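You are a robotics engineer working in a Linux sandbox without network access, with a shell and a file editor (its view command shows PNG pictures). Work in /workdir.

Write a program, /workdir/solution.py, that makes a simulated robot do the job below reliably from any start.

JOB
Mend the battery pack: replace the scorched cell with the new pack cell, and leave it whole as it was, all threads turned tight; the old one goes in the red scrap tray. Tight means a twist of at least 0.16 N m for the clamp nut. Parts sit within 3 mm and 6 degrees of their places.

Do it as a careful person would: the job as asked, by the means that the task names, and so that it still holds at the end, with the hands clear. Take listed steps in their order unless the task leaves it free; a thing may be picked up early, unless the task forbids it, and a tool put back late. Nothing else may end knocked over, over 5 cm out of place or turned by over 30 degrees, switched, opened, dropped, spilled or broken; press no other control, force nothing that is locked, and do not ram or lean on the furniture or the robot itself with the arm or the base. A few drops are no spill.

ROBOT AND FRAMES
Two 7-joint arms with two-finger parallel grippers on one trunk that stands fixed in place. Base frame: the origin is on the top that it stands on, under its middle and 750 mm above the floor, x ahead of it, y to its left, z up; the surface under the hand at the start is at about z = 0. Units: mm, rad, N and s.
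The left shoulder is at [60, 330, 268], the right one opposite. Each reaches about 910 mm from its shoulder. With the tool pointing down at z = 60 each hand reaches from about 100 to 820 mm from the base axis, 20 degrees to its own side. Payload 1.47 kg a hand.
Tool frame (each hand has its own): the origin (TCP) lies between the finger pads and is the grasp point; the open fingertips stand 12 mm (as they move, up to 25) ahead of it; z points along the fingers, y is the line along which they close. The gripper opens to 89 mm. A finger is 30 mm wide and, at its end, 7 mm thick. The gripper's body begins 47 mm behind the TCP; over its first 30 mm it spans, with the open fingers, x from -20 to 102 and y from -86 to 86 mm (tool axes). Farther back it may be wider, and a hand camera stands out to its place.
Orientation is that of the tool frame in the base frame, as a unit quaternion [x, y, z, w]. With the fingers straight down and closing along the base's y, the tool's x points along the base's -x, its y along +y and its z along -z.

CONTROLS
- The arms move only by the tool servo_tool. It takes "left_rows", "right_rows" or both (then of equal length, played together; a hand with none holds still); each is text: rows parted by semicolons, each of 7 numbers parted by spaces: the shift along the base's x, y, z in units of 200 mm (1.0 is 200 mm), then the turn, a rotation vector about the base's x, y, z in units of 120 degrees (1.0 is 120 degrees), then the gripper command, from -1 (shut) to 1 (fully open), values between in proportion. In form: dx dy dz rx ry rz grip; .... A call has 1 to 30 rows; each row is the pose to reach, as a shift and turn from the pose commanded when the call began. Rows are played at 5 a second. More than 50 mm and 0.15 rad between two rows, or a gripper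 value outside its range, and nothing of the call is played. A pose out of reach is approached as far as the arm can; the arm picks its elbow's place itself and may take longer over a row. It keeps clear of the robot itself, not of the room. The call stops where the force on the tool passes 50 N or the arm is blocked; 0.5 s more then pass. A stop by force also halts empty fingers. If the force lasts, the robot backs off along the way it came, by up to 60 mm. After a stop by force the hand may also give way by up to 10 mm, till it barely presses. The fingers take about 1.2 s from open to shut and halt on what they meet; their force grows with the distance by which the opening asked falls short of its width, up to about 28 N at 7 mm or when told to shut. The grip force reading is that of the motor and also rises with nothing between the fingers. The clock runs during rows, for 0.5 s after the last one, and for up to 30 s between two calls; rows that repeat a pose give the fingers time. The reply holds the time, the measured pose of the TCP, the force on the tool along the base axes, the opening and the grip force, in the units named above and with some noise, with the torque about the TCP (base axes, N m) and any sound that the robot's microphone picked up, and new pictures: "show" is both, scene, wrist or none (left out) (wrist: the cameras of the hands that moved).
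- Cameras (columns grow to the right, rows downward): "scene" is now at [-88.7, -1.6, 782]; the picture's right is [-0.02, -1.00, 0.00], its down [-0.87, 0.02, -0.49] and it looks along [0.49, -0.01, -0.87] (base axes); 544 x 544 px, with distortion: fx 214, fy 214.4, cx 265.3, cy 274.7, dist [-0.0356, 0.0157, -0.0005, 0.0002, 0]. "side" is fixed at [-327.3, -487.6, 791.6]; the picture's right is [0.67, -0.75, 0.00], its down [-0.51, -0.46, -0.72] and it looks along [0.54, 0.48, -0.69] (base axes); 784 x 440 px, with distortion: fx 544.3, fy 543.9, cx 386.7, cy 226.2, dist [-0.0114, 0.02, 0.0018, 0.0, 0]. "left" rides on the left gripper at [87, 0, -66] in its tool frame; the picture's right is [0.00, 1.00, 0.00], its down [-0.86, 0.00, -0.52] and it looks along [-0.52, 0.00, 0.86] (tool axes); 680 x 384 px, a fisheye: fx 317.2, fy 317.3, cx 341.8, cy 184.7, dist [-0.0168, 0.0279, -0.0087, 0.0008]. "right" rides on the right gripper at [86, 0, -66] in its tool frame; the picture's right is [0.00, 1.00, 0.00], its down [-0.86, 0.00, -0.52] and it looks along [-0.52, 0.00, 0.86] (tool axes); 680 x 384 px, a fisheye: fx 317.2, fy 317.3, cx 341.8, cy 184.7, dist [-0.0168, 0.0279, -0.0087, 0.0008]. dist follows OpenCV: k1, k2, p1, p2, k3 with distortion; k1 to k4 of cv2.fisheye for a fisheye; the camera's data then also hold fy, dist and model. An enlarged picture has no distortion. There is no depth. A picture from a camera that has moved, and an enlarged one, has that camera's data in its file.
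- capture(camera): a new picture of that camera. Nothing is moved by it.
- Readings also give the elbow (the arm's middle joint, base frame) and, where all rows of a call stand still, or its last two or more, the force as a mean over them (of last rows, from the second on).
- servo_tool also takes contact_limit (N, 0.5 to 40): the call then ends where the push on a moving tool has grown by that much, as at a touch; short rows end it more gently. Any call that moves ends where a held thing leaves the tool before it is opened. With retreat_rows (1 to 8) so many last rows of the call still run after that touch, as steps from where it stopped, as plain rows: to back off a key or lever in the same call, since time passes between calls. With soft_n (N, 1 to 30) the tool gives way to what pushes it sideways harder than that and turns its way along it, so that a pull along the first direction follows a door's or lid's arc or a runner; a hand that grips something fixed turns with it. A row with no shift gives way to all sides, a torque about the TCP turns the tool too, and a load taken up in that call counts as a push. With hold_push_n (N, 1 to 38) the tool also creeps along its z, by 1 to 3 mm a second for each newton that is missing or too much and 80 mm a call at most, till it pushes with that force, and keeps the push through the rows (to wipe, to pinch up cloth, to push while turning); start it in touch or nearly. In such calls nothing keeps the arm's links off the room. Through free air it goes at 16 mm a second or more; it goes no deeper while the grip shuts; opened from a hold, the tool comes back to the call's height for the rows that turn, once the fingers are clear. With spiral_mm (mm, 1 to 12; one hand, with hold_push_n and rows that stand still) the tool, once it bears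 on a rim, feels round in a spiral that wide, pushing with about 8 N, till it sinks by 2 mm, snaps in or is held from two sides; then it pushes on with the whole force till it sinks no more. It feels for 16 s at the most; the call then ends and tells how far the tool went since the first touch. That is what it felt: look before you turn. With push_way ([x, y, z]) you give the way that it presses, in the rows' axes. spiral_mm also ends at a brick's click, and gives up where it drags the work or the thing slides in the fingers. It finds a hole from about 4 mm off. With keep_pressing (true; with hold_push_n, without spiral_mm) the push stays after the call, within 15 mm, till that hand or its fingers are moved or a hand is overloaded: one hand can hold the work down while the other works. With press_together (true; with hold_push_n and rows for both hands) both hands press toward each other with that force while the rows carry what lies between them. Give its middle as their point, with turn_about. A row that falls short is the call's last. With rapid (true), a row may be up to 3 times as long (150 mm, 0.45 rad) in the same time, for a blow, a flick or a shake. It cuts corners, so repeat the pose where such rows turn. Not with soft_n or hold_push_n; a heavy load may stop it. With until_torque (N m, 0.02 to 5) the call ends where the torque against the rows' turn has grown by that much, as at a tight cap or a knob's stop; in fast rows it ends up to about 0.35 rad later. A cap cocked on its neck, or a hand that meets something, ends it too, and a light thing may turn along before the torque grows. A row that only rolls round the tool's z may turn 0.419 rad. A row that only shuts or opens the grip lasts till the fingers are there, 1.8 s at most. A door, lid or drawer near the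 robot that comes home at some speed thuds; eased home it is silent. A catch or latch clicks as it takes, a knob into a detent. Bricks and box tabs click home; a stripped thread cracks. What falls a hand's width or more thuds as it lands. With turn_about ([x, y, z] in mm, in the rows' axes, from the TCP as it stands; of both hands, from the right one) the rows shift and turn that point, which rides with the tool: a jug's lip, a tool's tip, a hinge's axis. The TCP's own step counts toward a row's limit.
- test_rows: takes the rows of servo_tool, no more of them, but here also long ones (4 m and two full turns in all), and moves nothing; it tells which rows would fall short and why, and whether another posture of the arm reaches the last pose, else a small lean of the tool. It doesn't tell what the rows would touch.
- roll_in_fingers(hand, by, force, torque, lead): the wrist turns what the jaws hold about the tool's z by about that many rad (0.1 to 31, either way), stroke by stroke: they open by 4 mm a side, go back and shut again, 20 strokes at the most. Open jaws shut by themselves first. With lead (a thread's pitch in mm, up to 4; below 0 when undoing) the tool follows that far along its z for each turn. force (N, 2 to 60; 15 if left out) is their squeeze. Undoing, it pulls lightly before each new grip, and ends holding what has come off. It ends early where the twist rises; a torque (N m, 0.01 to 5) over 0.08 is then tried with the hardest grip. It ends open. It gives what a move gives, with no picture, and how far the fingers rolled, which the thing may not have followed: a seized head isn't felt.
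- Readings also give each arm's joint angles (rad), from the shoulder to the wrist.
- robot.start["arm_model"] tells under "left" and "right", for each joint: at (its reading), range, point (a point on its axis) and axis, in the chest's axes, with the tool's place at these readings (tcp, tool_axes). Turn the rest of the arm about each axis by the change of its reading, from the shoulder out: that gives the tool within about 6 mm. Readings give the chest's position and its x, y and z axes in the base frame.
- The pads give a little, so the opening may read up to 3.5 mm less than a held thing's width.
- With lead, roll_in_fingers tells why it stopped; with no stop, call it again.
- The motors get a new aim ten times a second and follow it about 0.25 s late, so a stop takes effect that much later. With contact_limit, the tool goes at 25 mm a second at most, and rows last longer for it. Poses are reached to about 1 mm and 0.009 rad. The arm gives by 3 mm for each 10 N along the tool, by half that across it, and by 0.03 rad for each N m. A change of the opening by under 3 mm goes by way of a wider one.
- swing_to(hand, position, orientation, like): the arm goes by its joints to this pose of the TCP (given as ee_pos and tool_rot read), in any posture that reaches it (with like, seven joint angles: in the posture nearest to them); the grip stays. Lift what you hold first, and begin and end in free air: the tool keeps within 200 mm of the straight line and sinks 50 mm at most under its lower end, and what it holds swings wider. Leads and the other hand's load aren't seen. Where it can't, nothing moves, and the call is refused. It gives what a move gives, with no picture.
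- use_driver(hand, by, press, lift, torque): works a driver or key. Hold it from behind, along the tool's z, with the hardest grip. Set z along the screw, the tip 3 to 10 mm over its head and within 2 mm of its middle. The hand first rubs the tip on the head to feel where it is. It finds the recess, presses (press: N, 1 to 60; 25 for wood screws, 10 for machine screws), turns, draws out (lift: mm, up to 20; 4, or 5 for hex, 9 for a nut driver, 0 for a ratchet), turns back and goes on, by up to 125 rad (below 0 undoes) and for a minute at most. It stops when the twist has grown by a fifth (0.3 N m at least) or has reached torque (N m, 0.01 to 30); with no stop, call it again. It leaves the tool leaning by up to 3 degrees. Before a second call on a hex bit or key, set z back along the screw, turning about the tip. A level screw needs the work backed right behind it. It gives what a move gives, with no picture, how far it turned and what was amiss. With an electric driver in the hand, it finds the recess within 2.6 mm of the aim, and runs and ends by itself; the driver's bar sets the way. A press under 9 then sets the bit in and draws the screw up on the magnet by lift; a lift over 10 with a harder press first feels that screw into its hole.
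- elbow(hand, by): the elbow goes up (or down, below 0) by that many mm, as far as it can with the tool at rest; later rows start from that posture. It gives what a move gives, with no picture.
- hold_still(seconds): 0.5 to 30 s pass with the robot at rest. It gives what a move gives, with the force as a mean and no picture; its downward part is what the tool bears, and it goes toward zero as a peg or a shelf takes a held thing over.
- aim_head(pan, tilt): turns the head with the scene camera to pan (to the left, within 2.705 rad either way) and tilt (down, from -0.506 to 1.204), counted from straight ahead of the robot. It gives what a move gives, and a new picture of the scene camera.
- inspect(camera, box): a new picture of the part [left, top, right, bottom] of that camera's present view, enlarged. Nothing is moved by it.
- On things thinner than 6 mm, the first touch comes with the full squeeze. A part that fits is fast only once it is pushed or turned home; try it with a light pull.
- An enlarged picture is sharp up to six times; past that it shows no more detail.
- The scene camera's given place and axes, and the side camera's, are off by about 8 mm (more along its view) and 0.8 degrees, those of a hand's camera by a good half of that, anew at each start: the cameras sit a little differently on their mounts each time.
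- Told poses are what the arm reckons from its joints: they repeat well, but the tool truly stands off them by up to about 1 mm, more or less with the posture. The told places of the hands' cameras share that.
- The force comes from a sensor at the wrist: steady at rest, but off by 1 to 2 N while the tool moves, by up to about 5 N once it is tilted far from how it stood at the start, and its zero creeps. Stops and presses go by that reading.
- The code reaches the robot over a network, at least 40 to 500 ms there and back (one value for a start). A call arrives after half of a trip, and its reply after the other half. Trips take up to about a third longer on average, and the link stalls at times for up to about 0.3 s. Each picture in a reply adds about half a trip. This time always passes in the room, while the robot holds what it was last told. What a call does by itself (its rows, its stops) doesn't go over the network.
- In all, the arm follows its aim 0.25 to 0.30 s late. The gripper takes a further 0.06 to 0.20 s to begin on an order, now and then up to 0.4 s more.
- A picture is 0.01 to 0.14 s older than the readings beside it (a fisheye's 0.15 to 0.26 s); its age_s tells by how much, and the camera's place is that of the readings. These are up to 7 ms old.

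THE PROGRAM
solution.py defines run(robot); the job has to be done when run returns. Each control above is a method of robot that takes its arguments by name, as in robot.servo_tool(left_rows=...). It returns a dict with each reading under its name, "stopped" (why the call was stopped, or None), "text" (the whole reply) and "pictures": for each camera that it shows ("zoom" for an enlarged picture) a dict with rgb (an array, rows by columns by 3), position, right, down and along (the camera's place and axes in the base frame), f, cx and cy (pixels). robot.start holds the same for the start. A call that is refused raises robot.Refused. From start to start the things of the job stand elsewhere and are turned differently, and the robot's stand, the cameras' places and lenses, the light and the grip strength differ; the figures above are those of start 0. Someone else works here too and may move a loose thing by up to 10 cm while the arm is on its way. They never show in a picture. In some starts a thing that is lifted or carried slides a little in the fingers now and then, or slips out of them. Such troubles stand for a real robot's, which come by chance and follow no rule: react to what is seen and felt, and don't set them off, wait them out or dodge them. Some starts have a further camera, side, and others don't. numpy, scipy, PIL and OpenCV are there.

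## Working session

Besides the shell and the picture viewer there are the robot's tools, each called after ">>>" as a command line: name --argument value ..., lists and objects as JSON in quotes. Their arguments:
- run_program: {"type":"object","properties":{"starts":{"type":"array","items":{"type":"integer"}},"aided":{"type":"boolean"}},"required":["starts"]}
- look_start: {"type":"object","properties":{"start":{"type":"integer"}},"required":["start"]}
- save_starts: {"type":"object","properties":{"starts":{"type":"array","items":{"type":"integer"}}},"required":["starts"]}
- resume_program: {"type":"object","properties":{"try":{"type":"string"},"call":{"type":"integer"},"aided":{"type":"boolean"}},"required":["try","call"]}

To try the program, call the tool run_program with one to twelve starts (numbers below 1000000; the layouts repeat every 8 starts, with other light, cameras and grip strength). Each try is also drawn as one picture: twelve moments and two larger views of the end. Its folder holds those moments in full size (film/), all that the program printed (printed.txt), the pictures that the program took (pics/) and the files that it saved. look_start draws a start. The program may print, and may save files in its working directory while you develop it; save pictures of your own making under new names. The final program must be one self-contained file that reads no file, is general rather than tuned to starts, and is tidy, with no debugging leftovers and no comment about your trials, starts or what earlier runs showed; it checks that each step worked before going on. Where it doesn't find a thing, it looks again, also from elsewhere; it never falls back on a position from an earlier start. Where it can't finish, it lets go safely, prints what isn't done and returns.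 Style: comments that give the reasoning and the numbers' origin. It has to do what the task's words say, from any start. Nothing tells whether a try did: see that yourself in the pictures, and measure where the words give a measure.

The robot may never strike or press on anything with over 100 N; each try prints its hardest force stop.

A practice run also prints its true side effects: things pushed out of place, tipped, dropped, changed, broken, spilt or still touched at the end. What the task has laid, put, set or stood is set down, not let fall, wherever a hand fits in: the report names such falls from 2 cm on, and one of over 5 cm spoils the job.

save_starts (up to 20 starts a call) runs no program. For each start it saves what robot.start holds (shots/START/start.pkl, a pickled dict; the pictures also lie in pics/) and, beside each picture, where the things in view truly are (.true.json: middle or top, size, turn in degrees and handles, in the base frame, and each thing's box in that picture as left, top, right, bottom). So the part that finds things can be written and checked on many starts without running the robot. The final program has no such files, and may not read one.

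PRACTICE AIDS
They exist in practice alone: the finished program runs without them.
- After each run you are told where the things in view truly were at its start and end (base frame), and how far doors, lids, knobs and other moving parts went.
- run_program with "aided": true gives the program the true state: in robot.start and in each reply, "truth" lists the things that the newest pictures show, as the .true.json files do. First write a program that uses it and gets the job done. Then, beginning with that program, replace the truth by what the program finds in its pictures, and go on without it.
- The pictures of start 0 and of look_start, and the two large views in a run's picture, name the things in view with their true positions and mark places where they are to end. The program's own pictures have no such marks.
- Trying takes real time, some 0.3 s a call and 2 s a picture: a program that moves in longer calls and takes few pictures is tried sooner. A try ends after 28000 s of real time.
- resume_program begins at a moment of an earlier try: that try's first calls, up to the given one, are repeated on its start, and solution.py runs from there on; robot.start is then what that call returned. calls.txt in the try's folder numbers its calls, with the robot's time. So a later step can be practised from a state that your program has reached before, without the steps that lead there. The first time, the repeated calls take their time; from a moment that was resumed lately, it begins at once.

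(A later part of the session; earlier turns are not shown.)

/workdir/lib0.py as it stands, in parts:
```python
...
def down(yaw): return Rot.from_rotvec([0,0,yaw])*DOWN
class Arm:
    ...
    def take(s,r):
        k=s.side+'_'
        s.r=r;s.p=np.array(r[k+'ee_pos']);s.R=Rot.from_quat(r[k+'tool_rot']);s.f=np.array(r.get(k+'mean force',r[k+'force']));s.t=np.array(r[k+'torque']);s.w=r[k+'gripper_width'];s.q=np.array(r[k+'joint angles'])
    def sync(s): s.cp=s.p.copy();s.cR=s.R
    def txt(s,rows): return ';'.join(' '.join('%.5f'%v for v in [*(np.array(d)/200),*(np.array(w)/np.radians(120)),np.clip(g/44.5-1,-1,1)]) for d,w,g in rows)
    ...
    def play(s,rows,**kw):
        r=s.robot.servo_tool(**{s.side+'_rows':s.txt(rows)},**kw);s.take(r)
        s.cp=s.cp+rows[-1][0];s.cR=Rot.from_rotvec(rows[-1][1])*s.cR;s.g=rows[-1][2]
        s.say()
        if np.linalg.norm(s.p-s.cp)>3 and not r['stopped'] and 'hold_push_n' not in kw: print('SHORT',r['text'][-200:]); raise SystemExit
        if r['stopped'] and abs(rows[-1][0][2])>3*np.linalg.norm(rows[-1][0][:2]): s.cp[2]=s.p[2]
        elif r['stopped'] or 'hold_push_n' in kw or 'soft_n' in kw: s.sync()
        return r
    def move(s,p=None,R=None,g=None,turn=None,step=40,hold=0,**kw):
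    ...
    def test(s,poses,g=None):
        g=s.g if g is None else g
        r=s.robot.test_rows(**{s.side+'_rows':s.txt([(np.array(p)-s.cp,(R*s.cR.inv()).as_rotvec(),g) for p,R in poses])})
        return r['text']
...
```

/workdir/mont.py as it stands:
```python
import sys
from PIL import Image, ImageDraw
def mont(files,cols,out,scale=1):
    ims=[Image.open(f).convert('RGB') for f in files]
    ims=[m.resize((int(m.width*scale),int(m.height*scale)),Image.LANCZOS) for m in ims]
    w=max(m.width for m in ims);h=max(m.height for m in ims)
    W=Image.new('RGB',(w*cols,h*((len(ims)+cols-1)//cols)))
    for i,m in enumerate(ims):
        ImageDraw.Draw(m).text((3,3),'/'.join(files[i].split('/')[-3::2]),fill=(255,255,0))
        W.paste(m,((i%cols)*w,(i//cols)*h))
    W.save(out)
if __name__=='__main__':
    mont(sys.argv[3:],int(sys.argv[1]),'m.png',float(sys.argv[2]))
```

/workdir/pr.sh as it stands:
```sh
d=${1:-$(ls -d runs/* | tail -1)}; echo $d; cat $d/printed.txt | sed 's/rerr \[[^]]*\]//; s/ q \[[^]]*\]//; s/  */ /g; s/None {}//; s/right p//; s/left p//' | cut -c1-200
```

>>> resume_program --try "012_start3" --call 254 --aided true

```text
start 3: the program ran to its end; ended at 505 s after 4 calls; force stops 0; side effects: none; picture: runs/013_start3/film.png
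truly, at the start (base frame, mm): battery pack base middle [108.0, -10.0, 59.0], turned -89.0 degrees; pack cell middle [107.0, 29.0, 42.0], turned -89.0 degrees; pack cell middle [108.0, 3.0, 42.0], turned -89.0 degrees; pack cell middle [201.0, 337.0, 37.0], turned -112.0 degrees; pack cell middle [109.0, -49.0, 42.0], turned -89.0 degrees; cell spacer middle [108.0, -10.0, 60.0], turned -89.0 degrees; copper bus bar middle [108.0, -10.0, 78.0], turned -89.0 degrees; pressure pad middle [108.0, -10.0, 85.0], turned -89.0 degrees; protection board middle [108.0, -10.0, 94.0], turned -89.0 degrees; pack lid middle [108.0, -10.0, 102.0], turned -89.0 degrees; clamp nut middle [106.0, 54.0, 114.0], turned -89.0 degrees; clamp nut middle [110.0, -74.0, 114.0], turned -89.0 degrees; scorched cell middle [108.0, -23.0, 42.0], turned -89.0 degrees; red scrap tray top [204.0, -347.0, 4.0], turned -64.0 degrees; folded t-shirt middle [540.0, 98.0, 31.0], turned 1.0 degrees; leaflet middle [301.0, -9.0, 133.0], turned -89.0 degrees
truly, at the end (base frame, mm): battery pack base middle [108.0, -10.0, 59.0], turned -89.0 degrees; pack cell middle [108.0, 29.0, 43.0], turned -89.0 degrees; pack cell middle [108.0, 3.0, 43.0], turned -89.0 degrees; pack cell middle [108.0, -23.0, 43.0], turned 159.0 degrees; pack cell middle [109.0, -48.0, 43.0], turned -89.0 degrees; cell spacer middle [108.0, -9.0, 60.0], turned -89.0 degrees; copper bus bar middle [108.0, -10.0, 78.0], turned -89.0 degrees; pressure pad middle [108.0, -10.0, 85.0], turned -89.0 degrees; protection board middle [108.0, -10.0, 95.0], turned -89.0 degrees; pack lid middle [108.0, -10.0, 102.0], turned -89.0 degrees; clamp nut middle [20.0, -96.0, 8.0], turned 106.0 degrees; clamp nut middle [-25.0, -115.0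, 8.0], turned 113.0 degrees; scorched cell middle [210.0, -345.0, 37.0], turned -30.0 degrees; red scrap tray top [204.0, -347.0, 4.0], turned -64.0 degrees; output flange middle [28.0, -185.0, 25.0], turned -102.0 degrees; leaflet middle [301.0, -9.0, 133.0], turned -89.0 degrees
3 78  t 502.1 left p [ 130.5 -125.3  168.7] err [ 0.5 -0.3 -1.3] rerr [ 0.23  0.34 -0.34] f [0.5 0.1 0. ] tq [-0.03  0.07  0.01] w 38.0 gf 0.2 q [-0.32 -0.57  1.58  2.13  0.65  1.11  0.93]  
4 79  t 504.3 left p [ -24.5 -115.   169.1] err [ 0.1  0.  -0.9] rerr [0.11 0.11 0.11] f [ 0.1 -0.2  0.1] tq [0.02 0.01 0.  ] w 38.0 gf 0.1 q [-0.18 -0.04  1.93  2.2   0.06  0.93  1.72]  
5 81  t 505.2 left p [ -24.6 -115.3  166.4] err [  0.   -0.3 106.4] rerr [0.11 0.34 0.11] f [ 0.4 -0.2  0.2] tq [0.02 0.06 0.  ] w 38.0 gf 0.1 q [-0.18 -0.06  1.93  2.2   0.07  0.92  1.7 ]  
SHORT 444.0]
left joints allow a turn about the tool's z of: [4.189, -0.698]
chest position: [0.1, 0.0, 267.9]
chest axes: [[1.0, 0.0, 0.0], [0.0, 1.0, 0.0], [0.0, 0.0, 1.0]]
head pan, tilt: [-0.002, 1.201]
```

```bash
cd /workdir && bash pr.sh | head -120
```

```text
runs/013_start3
3 78 t 502.1  [ 130.5 -125.3 168.7] err [ 0.5 -0.3 -1.3] f [0.5 0.1 0. ] tq [-0.03 0.07 0.01] w 38.0 gf 0.2 
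4 79 t 504.3  [ -24.5 -115. 169.1] err [ 0.1 0. -0.9] f [ 0.1 -0.2 0.1] tq [0.02 0.01 0. ] w 38.0 gf 0.1 
5 81 t 505.2  [ -24.6 -115.3 166.4] err [ 0. -0.3 106.4] f [ 0.4 -0.2 0.2] tq [0.02 0.06 0. ] w 38.0 gf 0.1 
SHORT 444.0]
left joints allow a turn about the tool's z of: [4.189, -0.698]
chest position: [0.1, 0.0, 267.9]
chest axes: [[1.0, 0.0, 0.0], [0.0, 1.0, 0.0], [0.0, 0.0, 1.0]]
head pan, tilt: [-0.002, 1.201]
```

```bash
cd /workdir && cat > e.py <<'EOF'
def tr(r): print('    ',[(t['centre'],t['yaw'],t['tilt']) for t in r['truth'] if t['name'] in('clamp nut','battery pack base') and t['centre'][2]>50])
def run(robot):
    L=Arm(robot,'left');R=Arm(robot,'right')
    robot.aim_head(pan=0,tilt=1.2)
    L.move([400,330,400],turn=1.57)
    R.move([380,-330,380],turn=-1.57);R.move([330,-380,300],down(rad(-135)))
    B=np.array([60,-330,0])
    for az in (0,30):
      for dy in (0,60,-60):
        out=[]
        for z in (28,100,160,220,280):
            lo,hi=100,300
            while hi-lo>13:
                r=(lo+hi)/2;p=B+[r*np.cos(rad(az)),r*np.sin(rad(az)),z]
                if 'every row' in R.test([(p,down(rad(-180+az+dy)))]): hi=r
                else: lo=r
            out.append(hi)
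        print('minr',az,dy,out)
    C=np.array([108,-10,0]);Y=rad(91.5);U=np.array([np.cos(Y),np.sin(Y),0]);S=rad(270)
    N=C-64*U
    R.move([250,-220,280],down(rad(-120)),show='scene');R.move([140,-80,220],down(rad(-90)),g=36)
    for n in (C-64*U,C+64*U):
      for sg in (1,-1):
        rows=[(n+Z*170-R.cp,Z*0,36),(n+Z*134-R.cp,Z*0,36)]+[(n+Z*134-R.cp,Z*sg*rad(10*i),36) for i in range(1,26)]
        print(robot.test_rows(right_rows=R.txt(rows))['text'][:300])
    R.move(N+Z*170);R.move(turn=rad(-160));R.move(N+Z*134,step=10,contact_limit=4)
    for k in range(9):
        if k: R.play([(0*Z,0*Z,34)]+[(Z*0,-Z*S*i/12,34) for i in range(1,13)])
        r=R.play([(0*Z,0*Z,0)]+[(Z*0.75*i/12,Z*S*i/12,0) for i in range(1,13)])
    r=R.move(N+Z*160,step=3,contact_limit=3,show='wrist');tr(r)
    R.move(N+Z*150);r=R.move(N+Z*135,step=1,contact_limit=3,show='wrist');tr(r)
    R.move(R.cp-Z*1,hold=3)
    for k in range(12):
        if k: R.play([(0*Z,0*Z,34)]+[(Z*0,Z*S*i/12,34) for i in range(1,13)]);R.move(g=0,hold=2)
        n=12 if k<6 else 28
        r=R.play([(-Z*0.75*i/n,-Z*S*i/n,0) for i in range(1,n+1)],until_torque=0.1,show='wrist');tr(r)
        if r['stopped']: print(r['stopped']);break
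    R.move(hold=3)
    for k in range(14):
        r=R.move(turn=-0.05,hold=3,show='wrist');tr(r)
        if abs(R.t[2])>0.3: break
    R.move(g=36);R.move(N+Z*170)
    print('\n'*3+' '*2000)
EOF
sed -i "s/if r\['stopped'\] and abs(rows\[-1\]\[0\]\[2\])>3/if r['stopped'] and 'until_torque' not in kw and abs(rows[-1][0][2])>3/" lib0.py; cat lib0.py e.py > solution.py
```

```text
(no output)
```

>>> run_program --starts '[3]' --aided true

```text
start 3: the program ran to its end; ended at 235 s after 199 calls; force stops 0; side effects: none; picture: runs/014_start3/film.png
truly, at the start (base frame, mm): battery pack base middle [108.0, -10.0, 59.0], turned -89.0 degrees; pack cell middle [107.0, 29.0, 42.0], turned -89.0 degrees; pack cell middle [108.0, 3.0, 42.0], turned -89.0 degrees; pack cell middle [201.0, 337.0, 37.0], turned -112.0 degrees; pack cell middle [109.0, -49.0, 42.0], turned -89.0 degrees; cell spacer middle [108.0, -10.0, 60.0], turned -89.0 degrees; copper bus bar middle [108.0, -10.0, 78.0], turned -89.0 degrees; pressure pad middle [108.0, -10.0, 85.0], turned -89.0 degrees; protection board middle [108.0, -10.0, 94.0], turned -89.0 degrees; pack lid middle [108.0, -10.0, 102.0], turned -89.0 degrees; clamp nut middle [106.0, 54.0, 114.0], turned -89.0 degrees; clamp nut middle [110.0, -74.0, 114.0], turned -89.0 degrees; scorched cell middle [108.0, -23.0, 42.0], turned -89.0 degrees; red scrap tray top [204.0, -347.0, 4.0], turned -64.0 degrees; folded t-shirt middle [540.0, 98.0, 31.0], turned 1.0 degrees; leaflet middle [301.0, -9.0, 133.0], turned -89.0 degrees
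truly, at the end (base frame, mm): battery pack base middle [108.0, -11.0, 59.0], turned -88.0 degrees; pack cell middle [107.0, 28.0, 42.0], turned -88.0 degrees; pack cell middle [108.0, 2.0, 42.0], turned -88.0 degrees; pack cell middle [201.0, 337.0, 37.0], turned -112.0 degrees; pack cell middle [109.0, -50.0, 42.0], turned -88.0 degrees; cell spacer middle [108.0, -11.0, 60.0], turned -88.0 degrees; copper bus bar middle [108.0, -11.0, 78.0], turned -88.0 degrees; pressure pad middle [108.0, -11.0, 85.0], turned -88.0 degrees; protection board middle [108.0, -11.0, 94.0], turned -88.0 degrees; pack lid middle [108.0, -11.0, 102.0], turned -88.0 degrees; clamp nut middle [106.0, 53.0, 114.0], turned -88.0 degrees; clamp nut middle [110.0, -75.0, 114.0], turned -134.0 degrees; scorched cell middle [109.0, -24.0, 42.0], turned -88.0 degrees; red scrap tray top [204.0, -347.0, 4.0], turned -64.0 degrees; output flange middle [28.0, -185.0, 25.0], turned -102.0 degrees; leaflet middle [301.0, -9.0, 133.0], turned -89.0 degrees
8.0, -11.0, 59.0], -88.0, 0), ([106.0, 53.0, 114.0], -88.0, 0), ([110.0, -75.0, 114.0], -134.0, 0)]
199 663  t 234.5 right p [109.8 -74.9 135.6] err [ 0.1 -0.3 -0.6] rerr [-0.15  0.05  0.24] f [ 0.29 -0.28  0.81] tq [ 0.03  0.03 -0.01] w 36.4 gf 0.1 q [ 1.27 -0.64  0.11  2.88  0.09  0.91 -1.31]  
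200 664  t 235.4 right p [109.3 -73.9 170. ] err [-0.38  0.08  0.  ] rerr [-0.04  0.02  0.24] f [ 0.3 -0.4  0.4] tq [ 0.06  0.03 -0.02] w 36.4 gf 0.1 q [ 1.27 -0.7   0.1   2.81  0.08  1.04 -1.31]
```

```bash
cd /workdir && bash pr.sh | head -150
```

```text
runs/014_start3
3 4 t 4.4  [400. 330. 399.9] err [ 0. 0. -0.1] f [ 0.3 -0.2 -0.4] tq [0.05 0.04 0.01] w 88.8 gf 0.1 
4 6 t 7.5  [ 379.6 -329.9 380.5] err [-0.4 0.1 0.5] f [ 0.2 -0.3 0.1] tq [ 0.04 0.02 -0.01] w 88.8 gf 0.1 
5 7 t 9.4  [ 329.7 -380.2 300.3] err [-0.3 -0.2 0.3] f [ 0.3 -0.1 0.4] tq [0. 0.04 0. ] w 88.8 gf 0.1 
minr 0 0 [187.5, 137.5, 125.0, 112.5, 112.5]
minr 0 60 [187.5, 137.5, 137.5, 137.5, 125.0]
minr 0 -60 [187.5, 137.5, 137.5, 137.5, 125.0]
minr 30 0 [187.5, 137.5, 125.0, 112.5, 112.5]
minr 30 60 [187.5, 137.5, 137.5, 137.5, 125.0]
minr 30 -60 [187.5, 137.5, 137.5, 137.5, 125.0]
126 41 t 31.4  [ 249.3 -219.7 279.7] err [-0.7 0.3 -0.3] f [ 0. -0.2 0.1] tq [0.03 0.01 0. ] w 88.8 gf 0.1 
127 42 t 33.3  [139.4 -80.5 219.9] err [-0.6 -0.5 -0.1] f [0.3 0. 0. ] tq [0. 0.05 0. ] w 35.6 gf 0.1 
right hand would fall short: row 26, 27 (row 26: joint 2, 7 at its end (1 is at the shoulder); short by 2.0 mm and 0.192 rad; another posture of the arm reaches the last pose)
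every row is in reach
right hand would fall short: row 25, 26, 27 (row 25: joint 1, 7 at its end (1 is at the shoulder); short by 2.0 mm and 0.192 rad; another posture of the arm reaches the last pose)
right hand would fall short: row 27 (row 27: joint 7 at its end (1 is at the shoulder); short by 0.0 mm and 0.227 rad; another posture of the arm reaches the last pose)
132 46 t 35.1  [109.6 -74.3 170.1] err [-0.08 -0.32 0.1 ] f [ 0.2 -0.1 0.1] tq [0. 0.03 0. ] w 35.6 gf 0.0 
133 49 t 39.8  [109.7 -74. 169.8] err [ 0.02 -0.02 -0.2 ] f [-0.1 -0.2 -0.3] tq [ 0.04 -0.01 -0.01] w 35.6 gf 0.1 
134 50 t 41.9  [109.7 -74.7 134.1] err [ 0.02 -0.72 0.1 ] f [ 0.1 -0.1 0.3] tq [0.01 0.01 0. ] w 35.6 gf 0.1 
135 60 t 45.6  [109.3 -75.5 135.2] err [-0.38 -1.52 0.45] f [-0.2 -3.2 2.9] tq [-0.05 -0.05 -0.02] w 25.2 gf 28.1 
136 66 t 49.8  [109.4 -74.2 135.1] err [-0.28 -0.22 0.35] f [ 0.1 -0.2 0.2] tq [ 0.03 0.02 -0.01] w 34.0 gf 0.0 
137 79 t 53.6  [109.8 -74.2 135.8] err [ 0.12 -0.22 0.3 ] f [3.2 0.1 0.4] tq [-0.08 0. -0.02] w 25.2 gf 27.9 
138 84 t 57.4  [109.3 -73.7 135.5] err [-0.38 0.28 0. ] f [ 0. -0.1 -0.1] tq [ 0.01 0.01 -0.01] w 34.0 gf 0.1 
139 99 t 61.4  [109.7 -74.3 136.2] err [ 0.02 -0.32 -0.05] f [ 0. -0.7 0.9] tq [-0.03 0.08 -0.03] w 25.2 gf 28.5 
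140 107 t 65.0  [109.5 -73.9 136.9] err [-0.18 0.08 0.65] f [ 0.4 -0.5 0.5] tq [ 0.06 0.06 -0.01] w 34.0 gf 0.0 
141 127 t 68.8  [110. -74.7 137.5] err [ 0.32 -0.72 0.5 ] f [ 3. -3.6 1.9] tq [ 0.05 -0.01 -0.02] w 25.2 gf 27.7 
142 136 t 73.0  [109.2 -74.4 137.3] err [-0.48 -0.42 0.3 ] f [ 0.3 -0.1 0.4] tq [ 0.01 0.04 -0.01] w 34.0 gf 0.1 
143 149 t 77.0  [110. -74.4 138.3] err [ 0.32 -0.42 0.55] f [ 2.6 -1.6 1.2] tq [ 0.03 -0.03 -0.03] w 25.2 gf 28.4 
144 155 t 80.6  [109.2 -74.3 138.3] err [-0.48 -0.32 0.55] f [ 0. -0.3 0.4] tq [0.05 0. 0. ] w 34.0 gf 0.1 
145 167 t 84.5  [109.7 -74.6 139.2] err [ 0.02 -0.62 0.7 ] f [ 3.3 -3.7 2.9] tq [ 0.01 0.07 -0.02] w 25.2 gf 28.2 
146 174 t 88.9  [109.1 -74.3 138.6] err [-0.58 -0.32 0.1 ] f [ 0.2 -0.4 0.4] tq [ 0.07 0.02 -0.01] w 34.0 gf 0.1 
147 189 t 92.6  [109.5 -74.6 139.4] err [-0.18 -0.62 0.15] f [-0.1 -4.2 1.9] tq [ 0.12 0.05 -0.03] w 24.8 gf 28.1 
148 198 t 96.5  [109.3 -74. 139.5] err [-0.38 -0.02 0.25] f [ 0.3 -0.1 0.4] tq [0.01 0.04 0. ] w 34.0 gf 0.0 
149 209 t 100.2  [109.6 -74.1 140.8] err [-0.08 -0.12 0.8 ] f [-0.2 -2.4 0.2] tq [0.02 0.02 0. ] w 25.2 gf 27.9 
150 214 t 103.8  [109.5 -74.2 140.7] err [-0.18 -0.22 0.7 ] f [ 0.1 -0.2 0.4] tq [ 0.03 0.01 -0.01] w 34.0 gf 0.1 
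151 223 t 107.7  [109.9 -74.5 141. ] err [ 0.22 -0.52 0.25] f [ 1.1 -2.6 0.2] tq [-0.02 0.04 0. ] w 25.2 gf 27.9 
152 228 t 109.8  [109.5 -74. 160.9] err [-0.18 -0.02 0.9 ] f [ 0.2 -0.2 -0.1] tq [ 0.03 0.03 -0.01] w 25.2 gf 28.2 
 [([107.0, -12.0, 59.0], -88.0, 0), ([105.0, 52.0, 114.0], -88.0, 0), ([109.0, -75.0, 141.0], -176.0, 0)]
153 229 t 110.8  [109.7 -73.9 150.7] err [0.02 0.08 0.7 ] f [ 0.1 -0.2 0.1] tq [0.04 0.02 0. ] w 25.2 gf 28.2 
154 233 t 113.0  [109.7 -74. 144.2] err [ 0.02 -0.02 9.2 ] f [ 0.5 -0.7 0.5] tq [ 0.03 0.05 -0.01] w 25.2 gf 27.6 stopped in row 8 (right hand): the force on the tool changed by as much as was a {'sto
 [([107.0, -12.0, 59.0], -88.0, 0), ([105.0, 52.0, 114.0], -88.0, 0), ([109.0, -75.0, 124.0], -176.0, 0)]
155 236 t 114.6  [109.8 -74.2 143.7] err [ 0.12 -0.22 0.5 ] f [ 0.27 -1.65 2.11] tq [ 0. -0.01 0. ] w 25.2 gf 27.1 
156 251 t 117.7  [109.2 -74.5 143. ] err [-0.48 -0.52 0.55] f [ 0.1 -0.7 0.2] tq [0.05 0.03 0. ] w 25.2 gf 28.4 
 [([107.0, -12.0, 59.0], -88.0, 0), ([105.0, 52.0, 114.0], -88.0, 0), ([110.0, -75.0, 123.0], -86.0, 0)]
157 259 t 121.5  [109.8 -74.1 142.8] err [ 0.12 -0.12 0.35] f [ 0.1 -0.3 0.6] tq [0.04 0.01 0. ] w 34.0 gf 0.0 
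158 265 t 123.2  [110.1 -74.8 142.7] err [ 0.42 -0.82 0.25] f [ 0.93 -2.11 0.87] tq [ 0.01 0.03 -0.03] w 25.2 gf 28.1 
159 281 t 126.7  [109.5 -74.8 141.7] err [-0.18 -0.82 0. ] f [-0.9 -4.4 1.3] tq [-0.03 0.03 0. ] w 25.2 gf 28.1 
 [([108.0, -12.0, 59.0], -88.0, 0), ([105.0, 52.0, 114.0], -88.0, 0), ([110.0, -76.0, 120.0], 3.0, 0)]
160 290 t 131.1  [109.5 -73.8 142.2] err [-0.18 0.18 0.5 ] f [ 0.5 -0.5 0.6] tq [0.08 0.06 0. ] w 34.4 gf 0.0 
161 296 t 132.8  [109.7 -74.8 142. ] err [ 0.02 -0.82 0.3 ] f [ 1.44 -2.59 1.29] tq [-0.01 0.06 -0.03] w 25.2 gf 28.4 
162 312 t 136.3  [109.3 -75.1 141. ] err [-0.38 -1.12 0.05] f [ 0.2 -3.3 1.7] tq [-0.01 0.01 0.02] w 25.2 gf 27.7 
 [([107.0, -12.0, 59.0], -88.0, 0), ([105.0, 52.0, 114.0], -88.0, 0), ([110.0, -75.0, 119.0], 93.0, 0)]
163 318 t 139.9  [109.5 -74.3 141.3] err [-0.18 -0.32 0.35] f [ 0.2 -0.5 0.4] tq [0.07 0.02 0. ] w 34.4 gf 0.1 
164 322 t 141.6  [109.6 -74.8 141.2] err [-0.08 -0.82 0.25] f [ 0.88 -1.95 0.88] tq [-0.01 0. 0. ] w 25.2 gf 28.1 
165 336 t 145.2  [109.3 -75.1 140.2] err [-0.38 -1.12 0. ] f [-0.2 -4.6 2.3] tq [ 0. -0.03 0.01] w 25.2 gf 27.5 
 [([107.0, -11.0, 59.0], -88.0, 0), ([105.0, 53.0, 114.0], -88.0, 0), ([109.0, -75.0, 118.0], -177.0, 0)]
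166 344 t 149.4  [109.5 -74.1 140. ] err [-0.18 -0.12 -0.2 ] f [ 0.3 -0.6 0.4] tq [0.08 0.04 0. ] w 34.4 gf 0.1 
167 349 t 151.2  [109.8 -74.6 140.2] err [ 0.12 -0.62 0. ] f [ 0.93 -2.02 0.89] tq [-0.03 0.01 -0.02] w 25.2 gf 27.6 
168 365 t 154.2  [109.2 -75.1 139.3] err [-0.48 -1.12 -0.15] f [-0.4 -4.8 2.2] tq [ 0.06 -0.09 0.02] w 25.2 gf 27.5 
 [([107.0, -11.0, 59.0], -88.0, 0), ([105.0, 53.0, 114.0], -88.0, 0), ([110.0, -75.0, 117.0], -87.0, 0)]
169 372 t 158.0  [109.2 -74.7 139.6] err [-0.48 -0.72 0.15] f [ 0.2 -0.4 0.4] tq [ 0.05 0.02 -0.01] w 34.4 gf 0.0 
170 377 t 159.9  [109.2 -75. 139.6] err [-0.48 -1.02 0.15] f [ 0.61 -1.33 0.72] tq [ 0. -0.01 0. ] w 25.2 gf 28.0 
171 391 t 163.4  [109.4 -75.1 138.6] err [-0.28 -1.12 -0.1 ] f [-1.1 -4.5 1.8] tq [0.04 0. 0.01] w 25.2 gf 28.1 
 [([107.0, -11.0, 59.0], -88.0, 0), ([105.0, 53.0, 114.0], -88.0, 0), ([109.0, -75.0, 117.0], 4.0, 0)]
172 397 t 167.4  [109.3 -74.1 138.4] err [-0.38 -0.12 -0.3 ] f [ 0.1 -0.2 0.6] tq [ 0.03 0. -0.01] w 34.4 gf 0.1 
173 403 t 169.1  [109.5 -74.6 138.4] err [-0.18 -0.62 -0.3 ] f [ 0.83 -1.94 0.94] tq [-0.01 -0.01 -0.01] w 25.2 gf 28.0 
174 446 t 176.2  [109.7 -75.1 137.8] err [ 0.02 -1.12 -0.15] f [-0.1 -4.1 0.3] tq [0.07 0. 0. ] w 25.2 gf 27.9 
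 [([108.0, -11.0, 59.0], -88.0, 0), ([105.0, 53.0, 114.0], -88.0, 0), ([110.0, -75.0, 116.0], 94.0, 0)]
175 454 t 179.8  [109.5 -74.2 138.3] err [-0.18 -0.22 0.35] f [-0.1 -0.3 0.4] tq [ 0.04 -0.01 0. ] w 34.4 gf 0.0 
176 460 t 181.7  [109.6 -74.7 138.1] err [-0.08 -0.72 0.15] f [ 0.94 -1.68 0.74] tq [0.01 0.02 0. ] w 25.2 gf 28.2 
177 494 t 188.4  [109.8 -75.1 136.9] err [ 0.12 -1.12 -0.3 ] f [-0.8 -3.8 2.6] tq [-0.07 0.15 0. ] w 25.2 gf 28.1 
 [([108.0, -11.0, 59.0], -88.0, 0), ([105.0, 53.0, 114.0], -88.0, 0), ([110.0, -75.0, 115.0], -176.0, 0)]
178 502 t 192.6  [109.5 -73.8 137.1] err [-0.18 0.18 -0.1 ] f [ 0.2 -0.4 0.5] tq [ 0.05 0.02 -0.01] w 34.4 gf 0.1 
179 508 t 194.5  [109.5 -74.5 137. ] err [-0.18 -0.52 -0.2 ] f [ 1.13 -2.33 1.13] tq [ 0.01 0.02 -0.01] w 25.2 gf 27.5 
180 543 t 202.4  [109.6 -74.8 136. ] err [-0.08 -0.82 -0.45] f [-0.9 -3.7 0.7] tq [ 0.09 -0.06 0.05] w 25.2 gf 27.6 
 [([108.0, -11.0, 59.0], -88.0, 0), ([105.0, 53.0, 114.0], -88.0, 0), ([110.0, -75.0, 114.0], -86.0, 0)]
181 547 t 206.0  [109.7 -74.5 136.3] err [ 0.02 -0.52 -0.15] f [ 0.1 -0.2 0.5] tq [ 0.03 0.02 -0.01] w 34.4 gf 0.1 
182 551 t 208.1  [109.7 -74.6 136.2] err [ 0.02 -0.62 -0.25] f [ 0.29 -0.47 0.73] tq [0.06 0.03 0. ] w 25.2 gf 28.6 
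183 556 t 209.3  [109.7 -74.6 136.2] err [ 0.02 -0.62 0.5 ] f [ 0.2 -1.9 2.3] tq [ 0.11 0.06 -0.08] w 25.2 gf 27.7 stopped in row 2 (right hand): the torque grew by the amount asked; the commande {'st
 [([108.0, -11.0, 59.0], -88.0, 0), ([105.0, 53.0, 114.0], -88.0, 0), ([110.0, -75.0, 114.0], -96.0, 0)]
stopped in row 2 (right hand): the torque grew by the amount asked; the commanded pose is now the measured one
184 562 t 210.9  [109.7 -74.6 136.1] err [ 0. 0. -0.1] f [ 0.12 -0.19 1.35] tq [-0.1 0.01 0.02] w 25.2 gf 28.1 
185 569 t 212.4  [109.7 -74.6 136.1] err [ 0. 0. -0.1] f [-0.05 -0.04 1.39] tq [0.15 0.03 0.01] w 25.2 gf 27.6 
 [([108.0, -11.0, 59.0], -88.0, 0), ([105.0, 53.0, 114.0], -88.0, 0), ([110.0, -75.0, 114.0], -98.0, 0)]
186 577 t 214.0  [109.7 -74.6 136.1] err [ 0. 0. -0.1] f [ 0.21 -0.19 1.33] tq [ 0.21 0.01 -0.02] w 25.2 gf 27.6 
 [([108.0, -11.0, 59.0], -88.0, 0), ([105.0, 53.0, 114.0], -88.0, 0), ([110.0, -75.0, 114.0], -101.0, 0)]
187 585 t 215.6  [109.7 -74.6 136.1] err [ 0. 0. -0.1] f [ 0.31 -0.21 1.33] tq [-0.01 0.03 0. ] w 25.2 gf 28.3 
 [([108.0, -11.0, 59.0], -88.0, 0), ([105.0, 53.0, 114.0], -88.0, 0), ([110.0, -75.0, 114.0], -104.0, 0)]
188 593 t 217.2  [109.7 -74.6 136. ] err [ 0. 0. -0.2] f [ 0.06 -0.2 1.31] tq [-0.11 0.06 0. ] w 25.2 gf 28.2 
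 [([108.0, -11.0, 59.0], -88.0, 0), ([105.0, 53.0, 114.0], -88.0, 0), ([110.0, -75.0, 114.0], -107.0, 0)]
189 602 t 218.8  [109.7 -74.6 136. ] err [ 0. 0. -0.2] f [ 0.67 -0.47 1.16] tq [-0.14 0.03 0.01] w 25.2 gf 27.9 
 [([108.0, -11.0, 59.0], -88.0, 0), ([105.0, 53.0, 114.0], -88.0, 0), ([110.0, -75.0, 114.0], -109.0, 0)]
190 612 t 220.3  [109.7 -74.7 135.9] err [ 0. -0.1 -0.3] f [ 0.7 -0.41 1.37] tq [-0.05 -0.02 0.09] w 25.2 gf 28.0 
 [([108.0, -11.0, 59.0], -88.0, 0), ([106.0, 53.0, 114.0], -88.0, 0), ([110.0, -75.0, 114.0], -112.0, 0)]
191 619 t 221.9  [109.7 -74.6 135.9] err [ 0. 0. -0.3] f [-0.39 -0.24 1.39] tq [ 0.15 -0.03 0.01] w 25.2 gf 28.3 
 [([108.0, -11.0, 59.0], -88.0, 0), ([106.0, 53.0, 114.0], -88.0, 0), ([110.0, -75.0, 114.0], -114.0, 0)]
192 625 t 223.5  [109.7 -74.7 135.8] err [ 0. -0.1 -0.4] f [ 0.77 -0.3 1.32] tq [-0.17 0.07 0.05] w 25.2 gf 27.7 
 [([108.0, -11.0, 59.0], -88.0, 0), ([106.0, 53.0, 114.0], -88.0, 0), ([110.0, -75.0, 114.0], -117.0, 0)]
193 632 t 225.2  [109.7 -74.7 135.8] err [ 0. -0.1 -0.4] f [ 0.85 -0.37 1.3 ] tq [0.2 0.01 0.04] w 25.2 gf 27.9 
 [([108.0, -11.0, 59.0], -88.0, 0), ([106.0, 53.0, 114.0], -88.0, 0), ([110.0, -75.0, 114.0], -120.0, 0)]
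194 637 t 226.7  [109.8 -74.8 135.8] err [ 0.1 -0.2 -0.4] f [ 0.17 -0.11 1.38] tq [-0.2 0.09 0.04] w 25.2 gf 27.4 
 [([108.0, -11.0, 59.0], -88.0, 0), ([106.0, 53.0, 114.0], -88.0, 0), ([110.0, -75.0, 114.0], -123.0, 0)]
195 643 t 228.3  [109.8 -74.8 135.8] err [ 0.1 -0.2 -0.4] f [ 0.14 -0.45 1.26] tq [0.21 0.01 0.05] w 25.2 gf 28.3 
 [([108.0, -11.0, 59.0], -88.0, 0), ([106.0, 53.0, 114.0], -88.0, 0), ([110.0, -75.0, 114.0], -126.0, 0)]
196 648 t 229.9  [109.7 -74.8 135.7] err [ 0. -0.2 -0.5] f [ 0.8 -0.3 1.35] tq [-0.14 0.1 0.06] w 25.2 gf 27.7 
 [([108.0, -11.0, 59.0], -88.0, 0), ([106.0, 53.0, 114.0], -88.0, 0), ([110.0, -75.0, 114.0], -128.0, 0)]
197 654 t 231.5  [109.8 -74.8 135.7] err [ 0.1 -0.2 -0.5] f [ 0.12 -0.45 1.3 ] tq [0.22 0. 0.08] w 25.2 gf 27.4 
 [([108.0, -11.0, 59.0], -88.0, 0), ([106.0, 53.0, 114.0], -88.0, 0), ([110.0, -75.0, 114.0], -131.0, 0)]
198 660 t 233.1  [109.8 -74.9 135.7] err [ 0.1 -0.3 -0.5] f [ 0.19 -0.22 1.19] tq [-0.17 0.15 0.07] w 25.2 gf 27.9 
 [([108.0, -11.0, 59.0], -88.0, 0), ([106.0, 53.0, 114.0], -88.0, 0), ([110.0, -75.0, 114.0], -134.0, 0)]
199 663 t 234.5  [109.8 -74.9 135.6] err [ 0.1 -0.3 -0.6] f [ 0.29 -0.28 0.81] tq [ 0.03 0.03 -0.01] w 36.4 gf 0.1 
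200 664 t 235.4  [109.3 -73.9 170. ] err [-0.38 0.08 0. ] f [ 0.3 -0.4 0.4] tq [ 0.06 0.03 -0.02] w 36.4 gf 0.1 



 
```

```bash
cd /workdir && tail -4 runs/014_start3/calls.txt; cat > e.py <<'EOF'
def tr(r): print('    ',[(t['centre'],t['yaw'],t['tilt']) for t in r['truth'] if t['name'] in('clamp nut','battery pack base') and t['centre'][2]>50])
def run(robot):
    R=Arm(robot,'right')
    for k in range(14):
        r=R.move(turn=-0.14,hold=1,show='wrist');tr(r)
        t=[R.t[2]]+[robot.hold_still(seconds=0.5)['right_torque'][2] for i in range(3)]
        print('TQ',t,np.mean(t),[l for l in r['text'].split('\n') if 'sound' in l or 'heard' in l])
        if np.mean(t)>0.36: break
    print(robot.hold_still(seconds=0.5)['text'])
    print(robot.capture(camera='right').keys())
    R.move(g=36);R.move(R.cp+Z*35)
    N=np.array([106,53,0]);R.move(N+Z*170);R.move(N+Z*135,step=10)
    r=robot.roll_in_fingers(hand='right',by=6,force=15,torque=0.22,lead=1);print(r['text']);tr(robot.capture(camera='right'))
    R.take(r);R.sync();R.move(g=0)
    for k in range(3):
        r=R.move(turn=-0.05,hold=1,show='wrist');tr(r)
        t=[R.t[2]]+[robot.hold_still(seconds=0.5)['right_torque'][2] for i in range(3)]
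        print('TQ',t,np.mean(t))
    print('\n'*3+' '*2000)
EOF
cat lib0.py e.py > solution.py
```

```text
196 231.5 s servo_tool
197 233.1 s servo_tool
198 234.5 s servo_tool
199 235.4 s servo_tool
```

>>> resume_program --try "014_start3" --call 197 --aided true

```text
start 3: the program ran to its end; ended at 334 s after 77 calls; force stops 0; side effects: pack nut0 is still touched; picture: runs/015_start3/film.png
truly, at the start (base frame, mm): battery pack base middle [108.0, -10.0, 59.0], turned -89.0 degrees; pack cell middle [107.0, 29.0, 42.0], turned -89.0 degrees; pack cell middle [108.0, 3.0, 42.0], turned -89.0 degrees; pack cell middle [201.0, 337.0, 37.0], turned -112.0 degrees; pack cell middle [109.0, -49.0, 42.0], turned -89.0 degrees; cell spacer middle [108.0, -10.0, 60.0], turned -89.0 degrees; copper bus bar middle [108.0, -10.0, 78.0], turned -89.0 degrees; pressure pad middle [108.0, -10.0, 85.0], turned -89.0 degrees; protection board middle [108.0, -10.0, 94.0], turned -89.0 degrees; pack lid middle [108.0, -10.0, 102.0], turned -89.0 degrees; clamp nut middle [106.0, 54.0, 114.0], turned -89.0 degrees; clamp nut middle [110.0, -74.0, 114.0], turned -89.0 degrees; scorched cell middle [108.0, -23.0, 42.0], turned -89.0 degrees; red scrap tray top [204.0, -347.0, 4.0], turned -64.0 degrees; folded t-shirt middle [540.0, 98.0, 31.0], turned 1.0 degrees; leaflet middle [301.0, -9.0, 133.0], turned -89.0 degrees
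truly, at the end (base frame, mm): battery pack base middle [107.0, -11.0, 59.0], turned -90.0 degrees; pack cell middle [107.0, 28.0, 42.0], turned -90.0 degrees; pack cell middle [108.0, 2.0, 42.0], turned -90.0 degrees; pack cell middle [201.0, 337.0, 37.0], turned -112.0 degrees; pack cell middle [108.0, -50.0, 42.0], turned -90.0 degrees; cell spacer middle [108.0, -11.0, 60.0], turned -90.0 degrees; copper bus bar middle [108.0, -11.0, 78.0], turned -90.0 degrees; pressure pad middle [108.0, -11.0, 85.0], turned -90.0 degrees; protection board middle [108.0, -11.0, 94.0], turned -90.0 degrees; pack lid middle [108.0, -11.0, 102.0], turned -90.0 degrees; clamp nut middle [107.0, 53.0, 114.0], turned -113.0 degrees; clamp nut middle [108.0, -75.0, 114.0], turned 176.0 degrees; scorched cell middle [108.0, -24.0, 42.0], turned -90.0 degrees; red scrap tray top [204.0, -347.0, 4.0], turned -64.0 degrees; leaflet middle [301.0, -9.0, 133.0], turned -89.0 degrees; output flange middle [28.0, -185.0, 25.0], turned -102.0 degrees
], -89.0, 0), ([107.0, 53.0, 114.0], -110.0, 0), ([109.0, -75.0, 114.0], 177.0, 0)]
TQ [np.float64(0.24), 0.13, 0.08, 0.04] 0.1225
75 888  t 330.6 right p [106.2  53.3 135.7] err [ 0.  -0.2 -0.1] rerr [-0.1  -0.01  0.41] f [ 3.1 -1.7  0.9] tq [ 0.06 -0.01  0.18] w 25.6 gf 28.1 q [ 0.64 -0.21  0.81  2.48  0.2   0.81  0.99]  
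     [([108.0, -11.0, 59.0], -90.0, 0), ([107.0, 53.0, 114.0], -113.0, 0), ([108.0, -75.0, 114.0], 176.0, 0)]
TQ [np.float64(0.18), 0.15, 0.13, 0.09] 0.13749999999999998
```

```bash
cd /workdir && bash pr.sh | head -150
```

```text
runs/015_start3
2 598 t 234.3  [109.6 -74.8 135.7] err [0. 0. 0.] f [ 0.1 -1.9 1.5] tq [ 0.19 -0.01 0.12] w 25.2 gf 28.4 
 [([108.0, -11.0, 59.0], -88.0, 0), ([106.0, 53.0, 114.0], -88.0, 0), ([110.0, -75.0, 114.0], -141.0, 0)]
TQ [np.float64(0.12), 0.1, 0.09, 0.04] 0.0875 []
6 617 t 239.0  [109.5 -74.9 135.7] err [-0.1 -0.1 0. ] f [ 0.5 -1.8 1.1] tq [0.14 0. 0.14] w 25.2 gf 28.0 
 [([108.0, -11.0, 59.0], -88.0, 0), ([106.0, 53.0, 114.0], -88.0, 0), ([110.0, -75.0, 114.0], -150.0, 0)]
TQ [np.float64(0.14), 0.11, 0.05, 0.07] 0.0925 []
10 641 t 243.7  [109.2 -75. 135.7] err [-0.4 -0.2 0. ] f [-1.1 0.5 0.6] tq [0.08 0.12 0.17] w 25.2 gf 28.1 
 [([108.0, -11.0, 59.0], -89.0, 0), ([106.0, 53.0, 114.0], -89.0, 0), ([109.0, -75.0, 114.0], -157.0, 0)]
TQ [np.float64(0.17), 0.11, 0.08, 0.07] 0.10750000000000001 []
14 662 t 248.4  [108.9 -74.8 135.7] err [-0.7 0. 0. ] f [-3.1 -1.4 0.7] tq [-0.01 0.18 0.21] w 25.2 gf 27.4 
 [([108.0, -11.0, 59.0], -89.0, 0), ([107.0, 53.0, 115.0], -89.0, 0), ([109.0, -75.0, 114.0], -165.0, 0)]
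TQ [np.float64(0.21), 0.15, 0.13, 0.11] 0.15 []
18 680 t 253.1  [109.1 -75. 135.7] err [-0.5 -0.2 0. ] f [-2.5 -1.8 0.5] tq [-0.05 0.04 0.28] w 25.2 gf 28.2 
 [([108.0, -11.0, 59.0], -89.0, 0), ([107.0, 53.0, 114.0], -89.0, 0), ([109.0, -75.0, 114.0], -172.0, 0)]
TQ [np.float64(0.28), 0.14, 0.12, 0.12] 0.165 []
22 700 t 257.8  [109.1 -74.7 135.7] err [-0.5 0.1 0. ] f [-2.5 -3.1 0.9] tq [-0.08 0.13 0.33] w 25.6 gf 28.2 
 [([108.0, -11.0, 59.0], -89.0, 0), ([107.0, 53.0, 115.0], -89.0, 0), ([109.0, -75.0, 114.0], -178.0, 0)]
TQ [np.float64(0.33), 0.2, 0.16, 0.14] 0.20750000000000002 []
26 719 t 262.5  [109.3 -74.8 135.7] err [-0.3 0. 0. ] f [-2.7 -1.9 0.6] tq [-0.01 0.11 0.28] w 26.0 gf 27.6 
 [([108.0, -11.0, 59.0], -89.0, 0), ([107.0, 53.0, 115.0], -89.0, 0), ([109.0, -75.0, 114.0], -179.0, 0)]
TQ [np.float64(0.28), 0.17, 0.14, 0.12] 0.17750000000000002 []
30 733 t 267.1  [109.1 -74.9 135.7] err [-0.5 -0.1 0. ] f [-2.5 -0.6 0.4] tq [0.02 0.18 0.18] w 26.0 gf 28.0 
 [([108.0, -11.0, 59.0], -89.0, 0), ([107.0, 53.0, 115.0], -89.0, 0), ([109.0, -75.0, 114.0], -179.0, 0)]
TQ [np.float64(0.18), 0.11, 0.09, 0.07] 0.1125 []
34 745 t 271.8  [109.3 -74.3 135.8] err [-0.3 0.5 0.1] f [-0.2 -2.3 0.6] tq [ 0. -0.01 0.12] w 25.2 gf 27.7 
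 [([108.0, -11.0, 59.0], -89.0, 0), ([107.0, 53.0, 114.0], -89.0, 0), ([110.0, -75.0, 114.0], -179.0, 0)]
TQ [np.float64(0.12), -0.03, 0.01, 0.03] 0.0325 []
38 764 t 276.5  [109.3 -74.2 135.9] err [-0.3 0.6 0.2] f [0.1 0.8 0.6] tq [0.01 0.05 0.28] w 25.6 gf 27.8 
 [([108.0, -11.0, 59.0], -89.0, 0), ([107.0, 53.0, 114.0], -89.0, 0), ([109.0, -75.0, 114.0], 179.0, 0)]
TQ [np.float64(0.28), 0.16, 0.17, 0.15] 0.19000000000000003 []
42 784 t 281.2  [109.2 -74.4 135.8] err [-0.4 0.4 0.1] f [-0.1 0. 0.3] tq [0.01 0.03 0.27] w 26.0 gf 27.5 
 [([108.0, -11.0, 59.0], -89.0, 0), ([107.0, 53.0, 114.0], -89.0, 0), ([109.0, -75.0, 114.0], 178.0, 0)]
TQ [np.float64(0.27), 0.14, 0.14, 0.12] 0.1675 []
46 800 t 285.9  [109.2 -74.4 135.7] err [-0.4 0.4 0. ] f [-0.1 0.1 0.4] tq [-0.04 -0.03 0.11] w 26.0 gf 27.8 
 [([108.0, -11.0, 59.0], -89.0, 0), ([107.0, 53.0, 114.0], -89.0, 0), ([109.0, -75.0, 114.0], 178.0, 0)]
TQ [np.float64(0.11), 0.0, 0.07, 0.06] 0.06 []
50 813 t 290.6  [109.2 -74.5 135.7] err [-0.4 0.3 0. ] f [ 0.5 -0.2 0.3] tq [0.03 0.05 0.06] w 25.2 gf 27.7 
 [([108.0, -11.0, 59.0], -89.0, 0), ([107.0, 53.0, 114.0], -89.0, 0), ([109.0, -75.0, 114.0], 178.0, 0)]
TQ [np.float64(0.06), -0.2, -0.04, 0.1] -0.020000000000000004 []
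54 825 t 295.3  [109. -74.5 135.7] err [-0.6 0.3 0. ] f [ 0.4 -1.6 0.9] tq [ 0.08 -0.01 0.33] w 25.6 gf 27.2 
 [([108.0, -11.0, 59.0], -89.0, 0), ([107.0, 53.0, 114.0], -89.0, 0), ([109.0, -75.0, 114.0], 177.0, 0)]
TQ [np.float64(0.33), 0.09, 0.04, 0.07] 0.1325 []
time: 300.1
left_ee_pos: [400.0, 329.8, 399.8]
left_tool_rot: [0.708, -0.706, -0.001, -0.001]
left_force: [0.2, -0.3, 0.1]
left_mean force: [0.15, -0.19, 0.1]
left_torque: [0.04, 0.02, 0.01]
left_gripper_width: 88.8
left_grasp_force: 0.1
left_joint angles: [0.798, -0.541, -0.543, 1.955, -0.272, 1.658, -1.274]
left_elbow: [1.0, 429.0, 542.1]
right_ee_pos: [109.1, -74.5, 135.7]
right_tool_rot: [0.945, 0.326, 0.0, -0.002]
right_force: [-1.2, 0.6, 0.6]
right_mean force: [-0.85, 0.24, 0.87]
right_torque: [0.14, 0.12, 0.05]
right_gripper_width: 25.6
right_grasp_force: 27.8
right_joint angles: [0.883, -0.721, 0.525, 2.866, 0.419, 0.967, 0.384]
right_elbow: [-61.1, -436.0, 518.0]
chest position: [0.1, 0.0, 267.9]
chest axes: [[1.0, 0.0, 0.0], [0.0, 1.0, 0.0], [0.0, 0.0, 1.0]]
head pan, tilt: [0.002, 1.201]
dict_keys(['stopped', 'text', 'taken', 'truth', 'pictures'])
60 840 t 301.9  [109.2 -74.6 136.2] err [-0.4 0.2 0.5] f [ 0.06 -0.05 0.33] tq [0. 0. 0.] w 35.6 gf 0.0 
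61 840 t 302.8  [109.9 -75.3 170.7] err [ 0.3 -0.5 0. ] f [ 0.6 -0.1 0.3] tq [-0.01 0.07 -0.01] w 35.6 gf 0.0 
62 841 t 304.5  [106. 53.7 170.7] err [0. 0.7 0.7] f [ 0. -0.2 0.6] tq [ 0.03 -0.01 0. ] w 35.6 gf 0.0 
63 842 t 306.0  [106. 53.1 135.7] err [0. 0.1 0.7] f [ 0.1 -0.2 0.3] tq [0.03 0.01 0. ] w 35.6 gf 0.1 
time: 318.4
left_ee_pos: [400.0, 329.8, 399.8]
left_tool_rot: [0.708, -0.706, -0.001, -0.001]
left_force: [0.0, -0.3, 0.1]
left_mean force: [0.1, -0.19, 0.11]
left_torque: [0.04, 0.0, 0.0]
left_gripper_width: 88.8
left_grasp_force: 0.0
left_joint angles: [0.798, -0.541, -0.543, 1.955, -0.272, 1.658, -1.274]
left_elbow: [1.0, 429.0, 542.1]
right_ee_pos: [106.2, 53.5, 135.8]
right_tool_rot: [0.975, 0.221, 0.002, 0.0]
right_force: [0.0, -0.1, 0.3]
right_mean force: [0.23, -0.12, 0.46]
right_torque: [0.02, -0.01, -0.01]
right_gripper_width: 38.8
right_grasp_force: 0.1
right_joint angles: [0.656, -0.201, 0.791, 2.48, 0.192, 0.813, 0.86]
right_elbow: [20.0, -313.9, 563.0]
chest position: [0.1, 0.0, 267.9]
chest axes: [[1.0, 0.0, 0.0], [0.0, 1.0, 0.0], [0.0, 0.0, 1.0]]
head pan, tilt: [0.002, 1.201]
fingers rolled: 0.017
strokes: 2
stopped: the twist at the wrist rose to the torque asked for
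 [([108.0, -11.0, 59.0], -89.0, 0), ([107.0, 53.0, 114.0], -105.0, 0), ([109.0, -75.0, 114.0], 177.0, 0)]
66 862 t 320.1  [106.2 53.5 135.8] err [0. 0. 0.] f [ 0.01 -0.28 0.62] tq [ 0.13 0.04 -0.05] w 25.6 gf 27.5 
67 865 t 321.2  [106.3 53.5 135.8] err [0.1 0. 0. ] f [ 0.8 -1.6 1.7] tq [0.11 0.05 0.18] w 25.6 gf 28.0 
 [([108.0, -11.0, 59.0], -89.0, 0), ([107.0, 53.0, 114.0], -107.0, 0), ([109.0, -75.0, 114.0], 177.0, 0)]
TQ [np.float64(0.18), 0.08, 0.1, 0.09] 0.11249999999999999
71 876 t 325.9  [106.4 53.5 135.7] err [ 0.2 0. -0.1] f [ 0.7 -1.8 0.7] tq [ 0.2 -0.01 0.24] w 25.6 gf 27.6 
 [([108.0, -11.0, 59.0], -89.0, 0), ([107.0, 53.0, 114.0], -110.0, 0), ([109.0, -75.0, 114.0], 177.0, 0)]
TQ [np.float64(0.24), 0.13, 0.08, 0.04] 0.1225
75 888 t 330.6  [106.2 53.3 135.7] err [ 0. -0.2 -0.1] f [ 3.1 -1.7 0.9] tq [ 0.06 -0.01 0.18] w 25.6 gf 28.1 
 [([108.0, -11.0, 59.0], -90.0, 0), ([107.0, 53.0, 114.0], -113.0, 0), ([108.0, -75.0, 114.0], 176.0, 0)]
TQ [np.float64(0.18), 0.15, 0.13, 0.09] 0.13749999999999998



 
```

```bash
cd /workdir && ls runs/010_start3/pics/*.png | xargs -n1 basename | tr '\n' ' '; python3 mont.py 3 0.75 $(ls runs/010_start3/pics/*left.png | head -15)
```

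```text
125_left.png 129_left.png 131_zoom.png 135_left.png 136_zoom.png 142_left.png 143_zoom.png 145_left.png 146_zoom.png 151_left.png 152_zoom.png 157_left.png 158_zoom.png 161_left.png 162_zoom.png 166_left.png 167_zoom.png 173_left.png 174_zoom.png 176_left.png 177_zoom.png 182_left.png 183_zoom.png 188_left.png 189_zoom.png 192_left.png 193_zoom.png 194_left.png 195_zoom.png 200_left.png 202_zoom.png 203_zoom.png 204_zoom.png 
```

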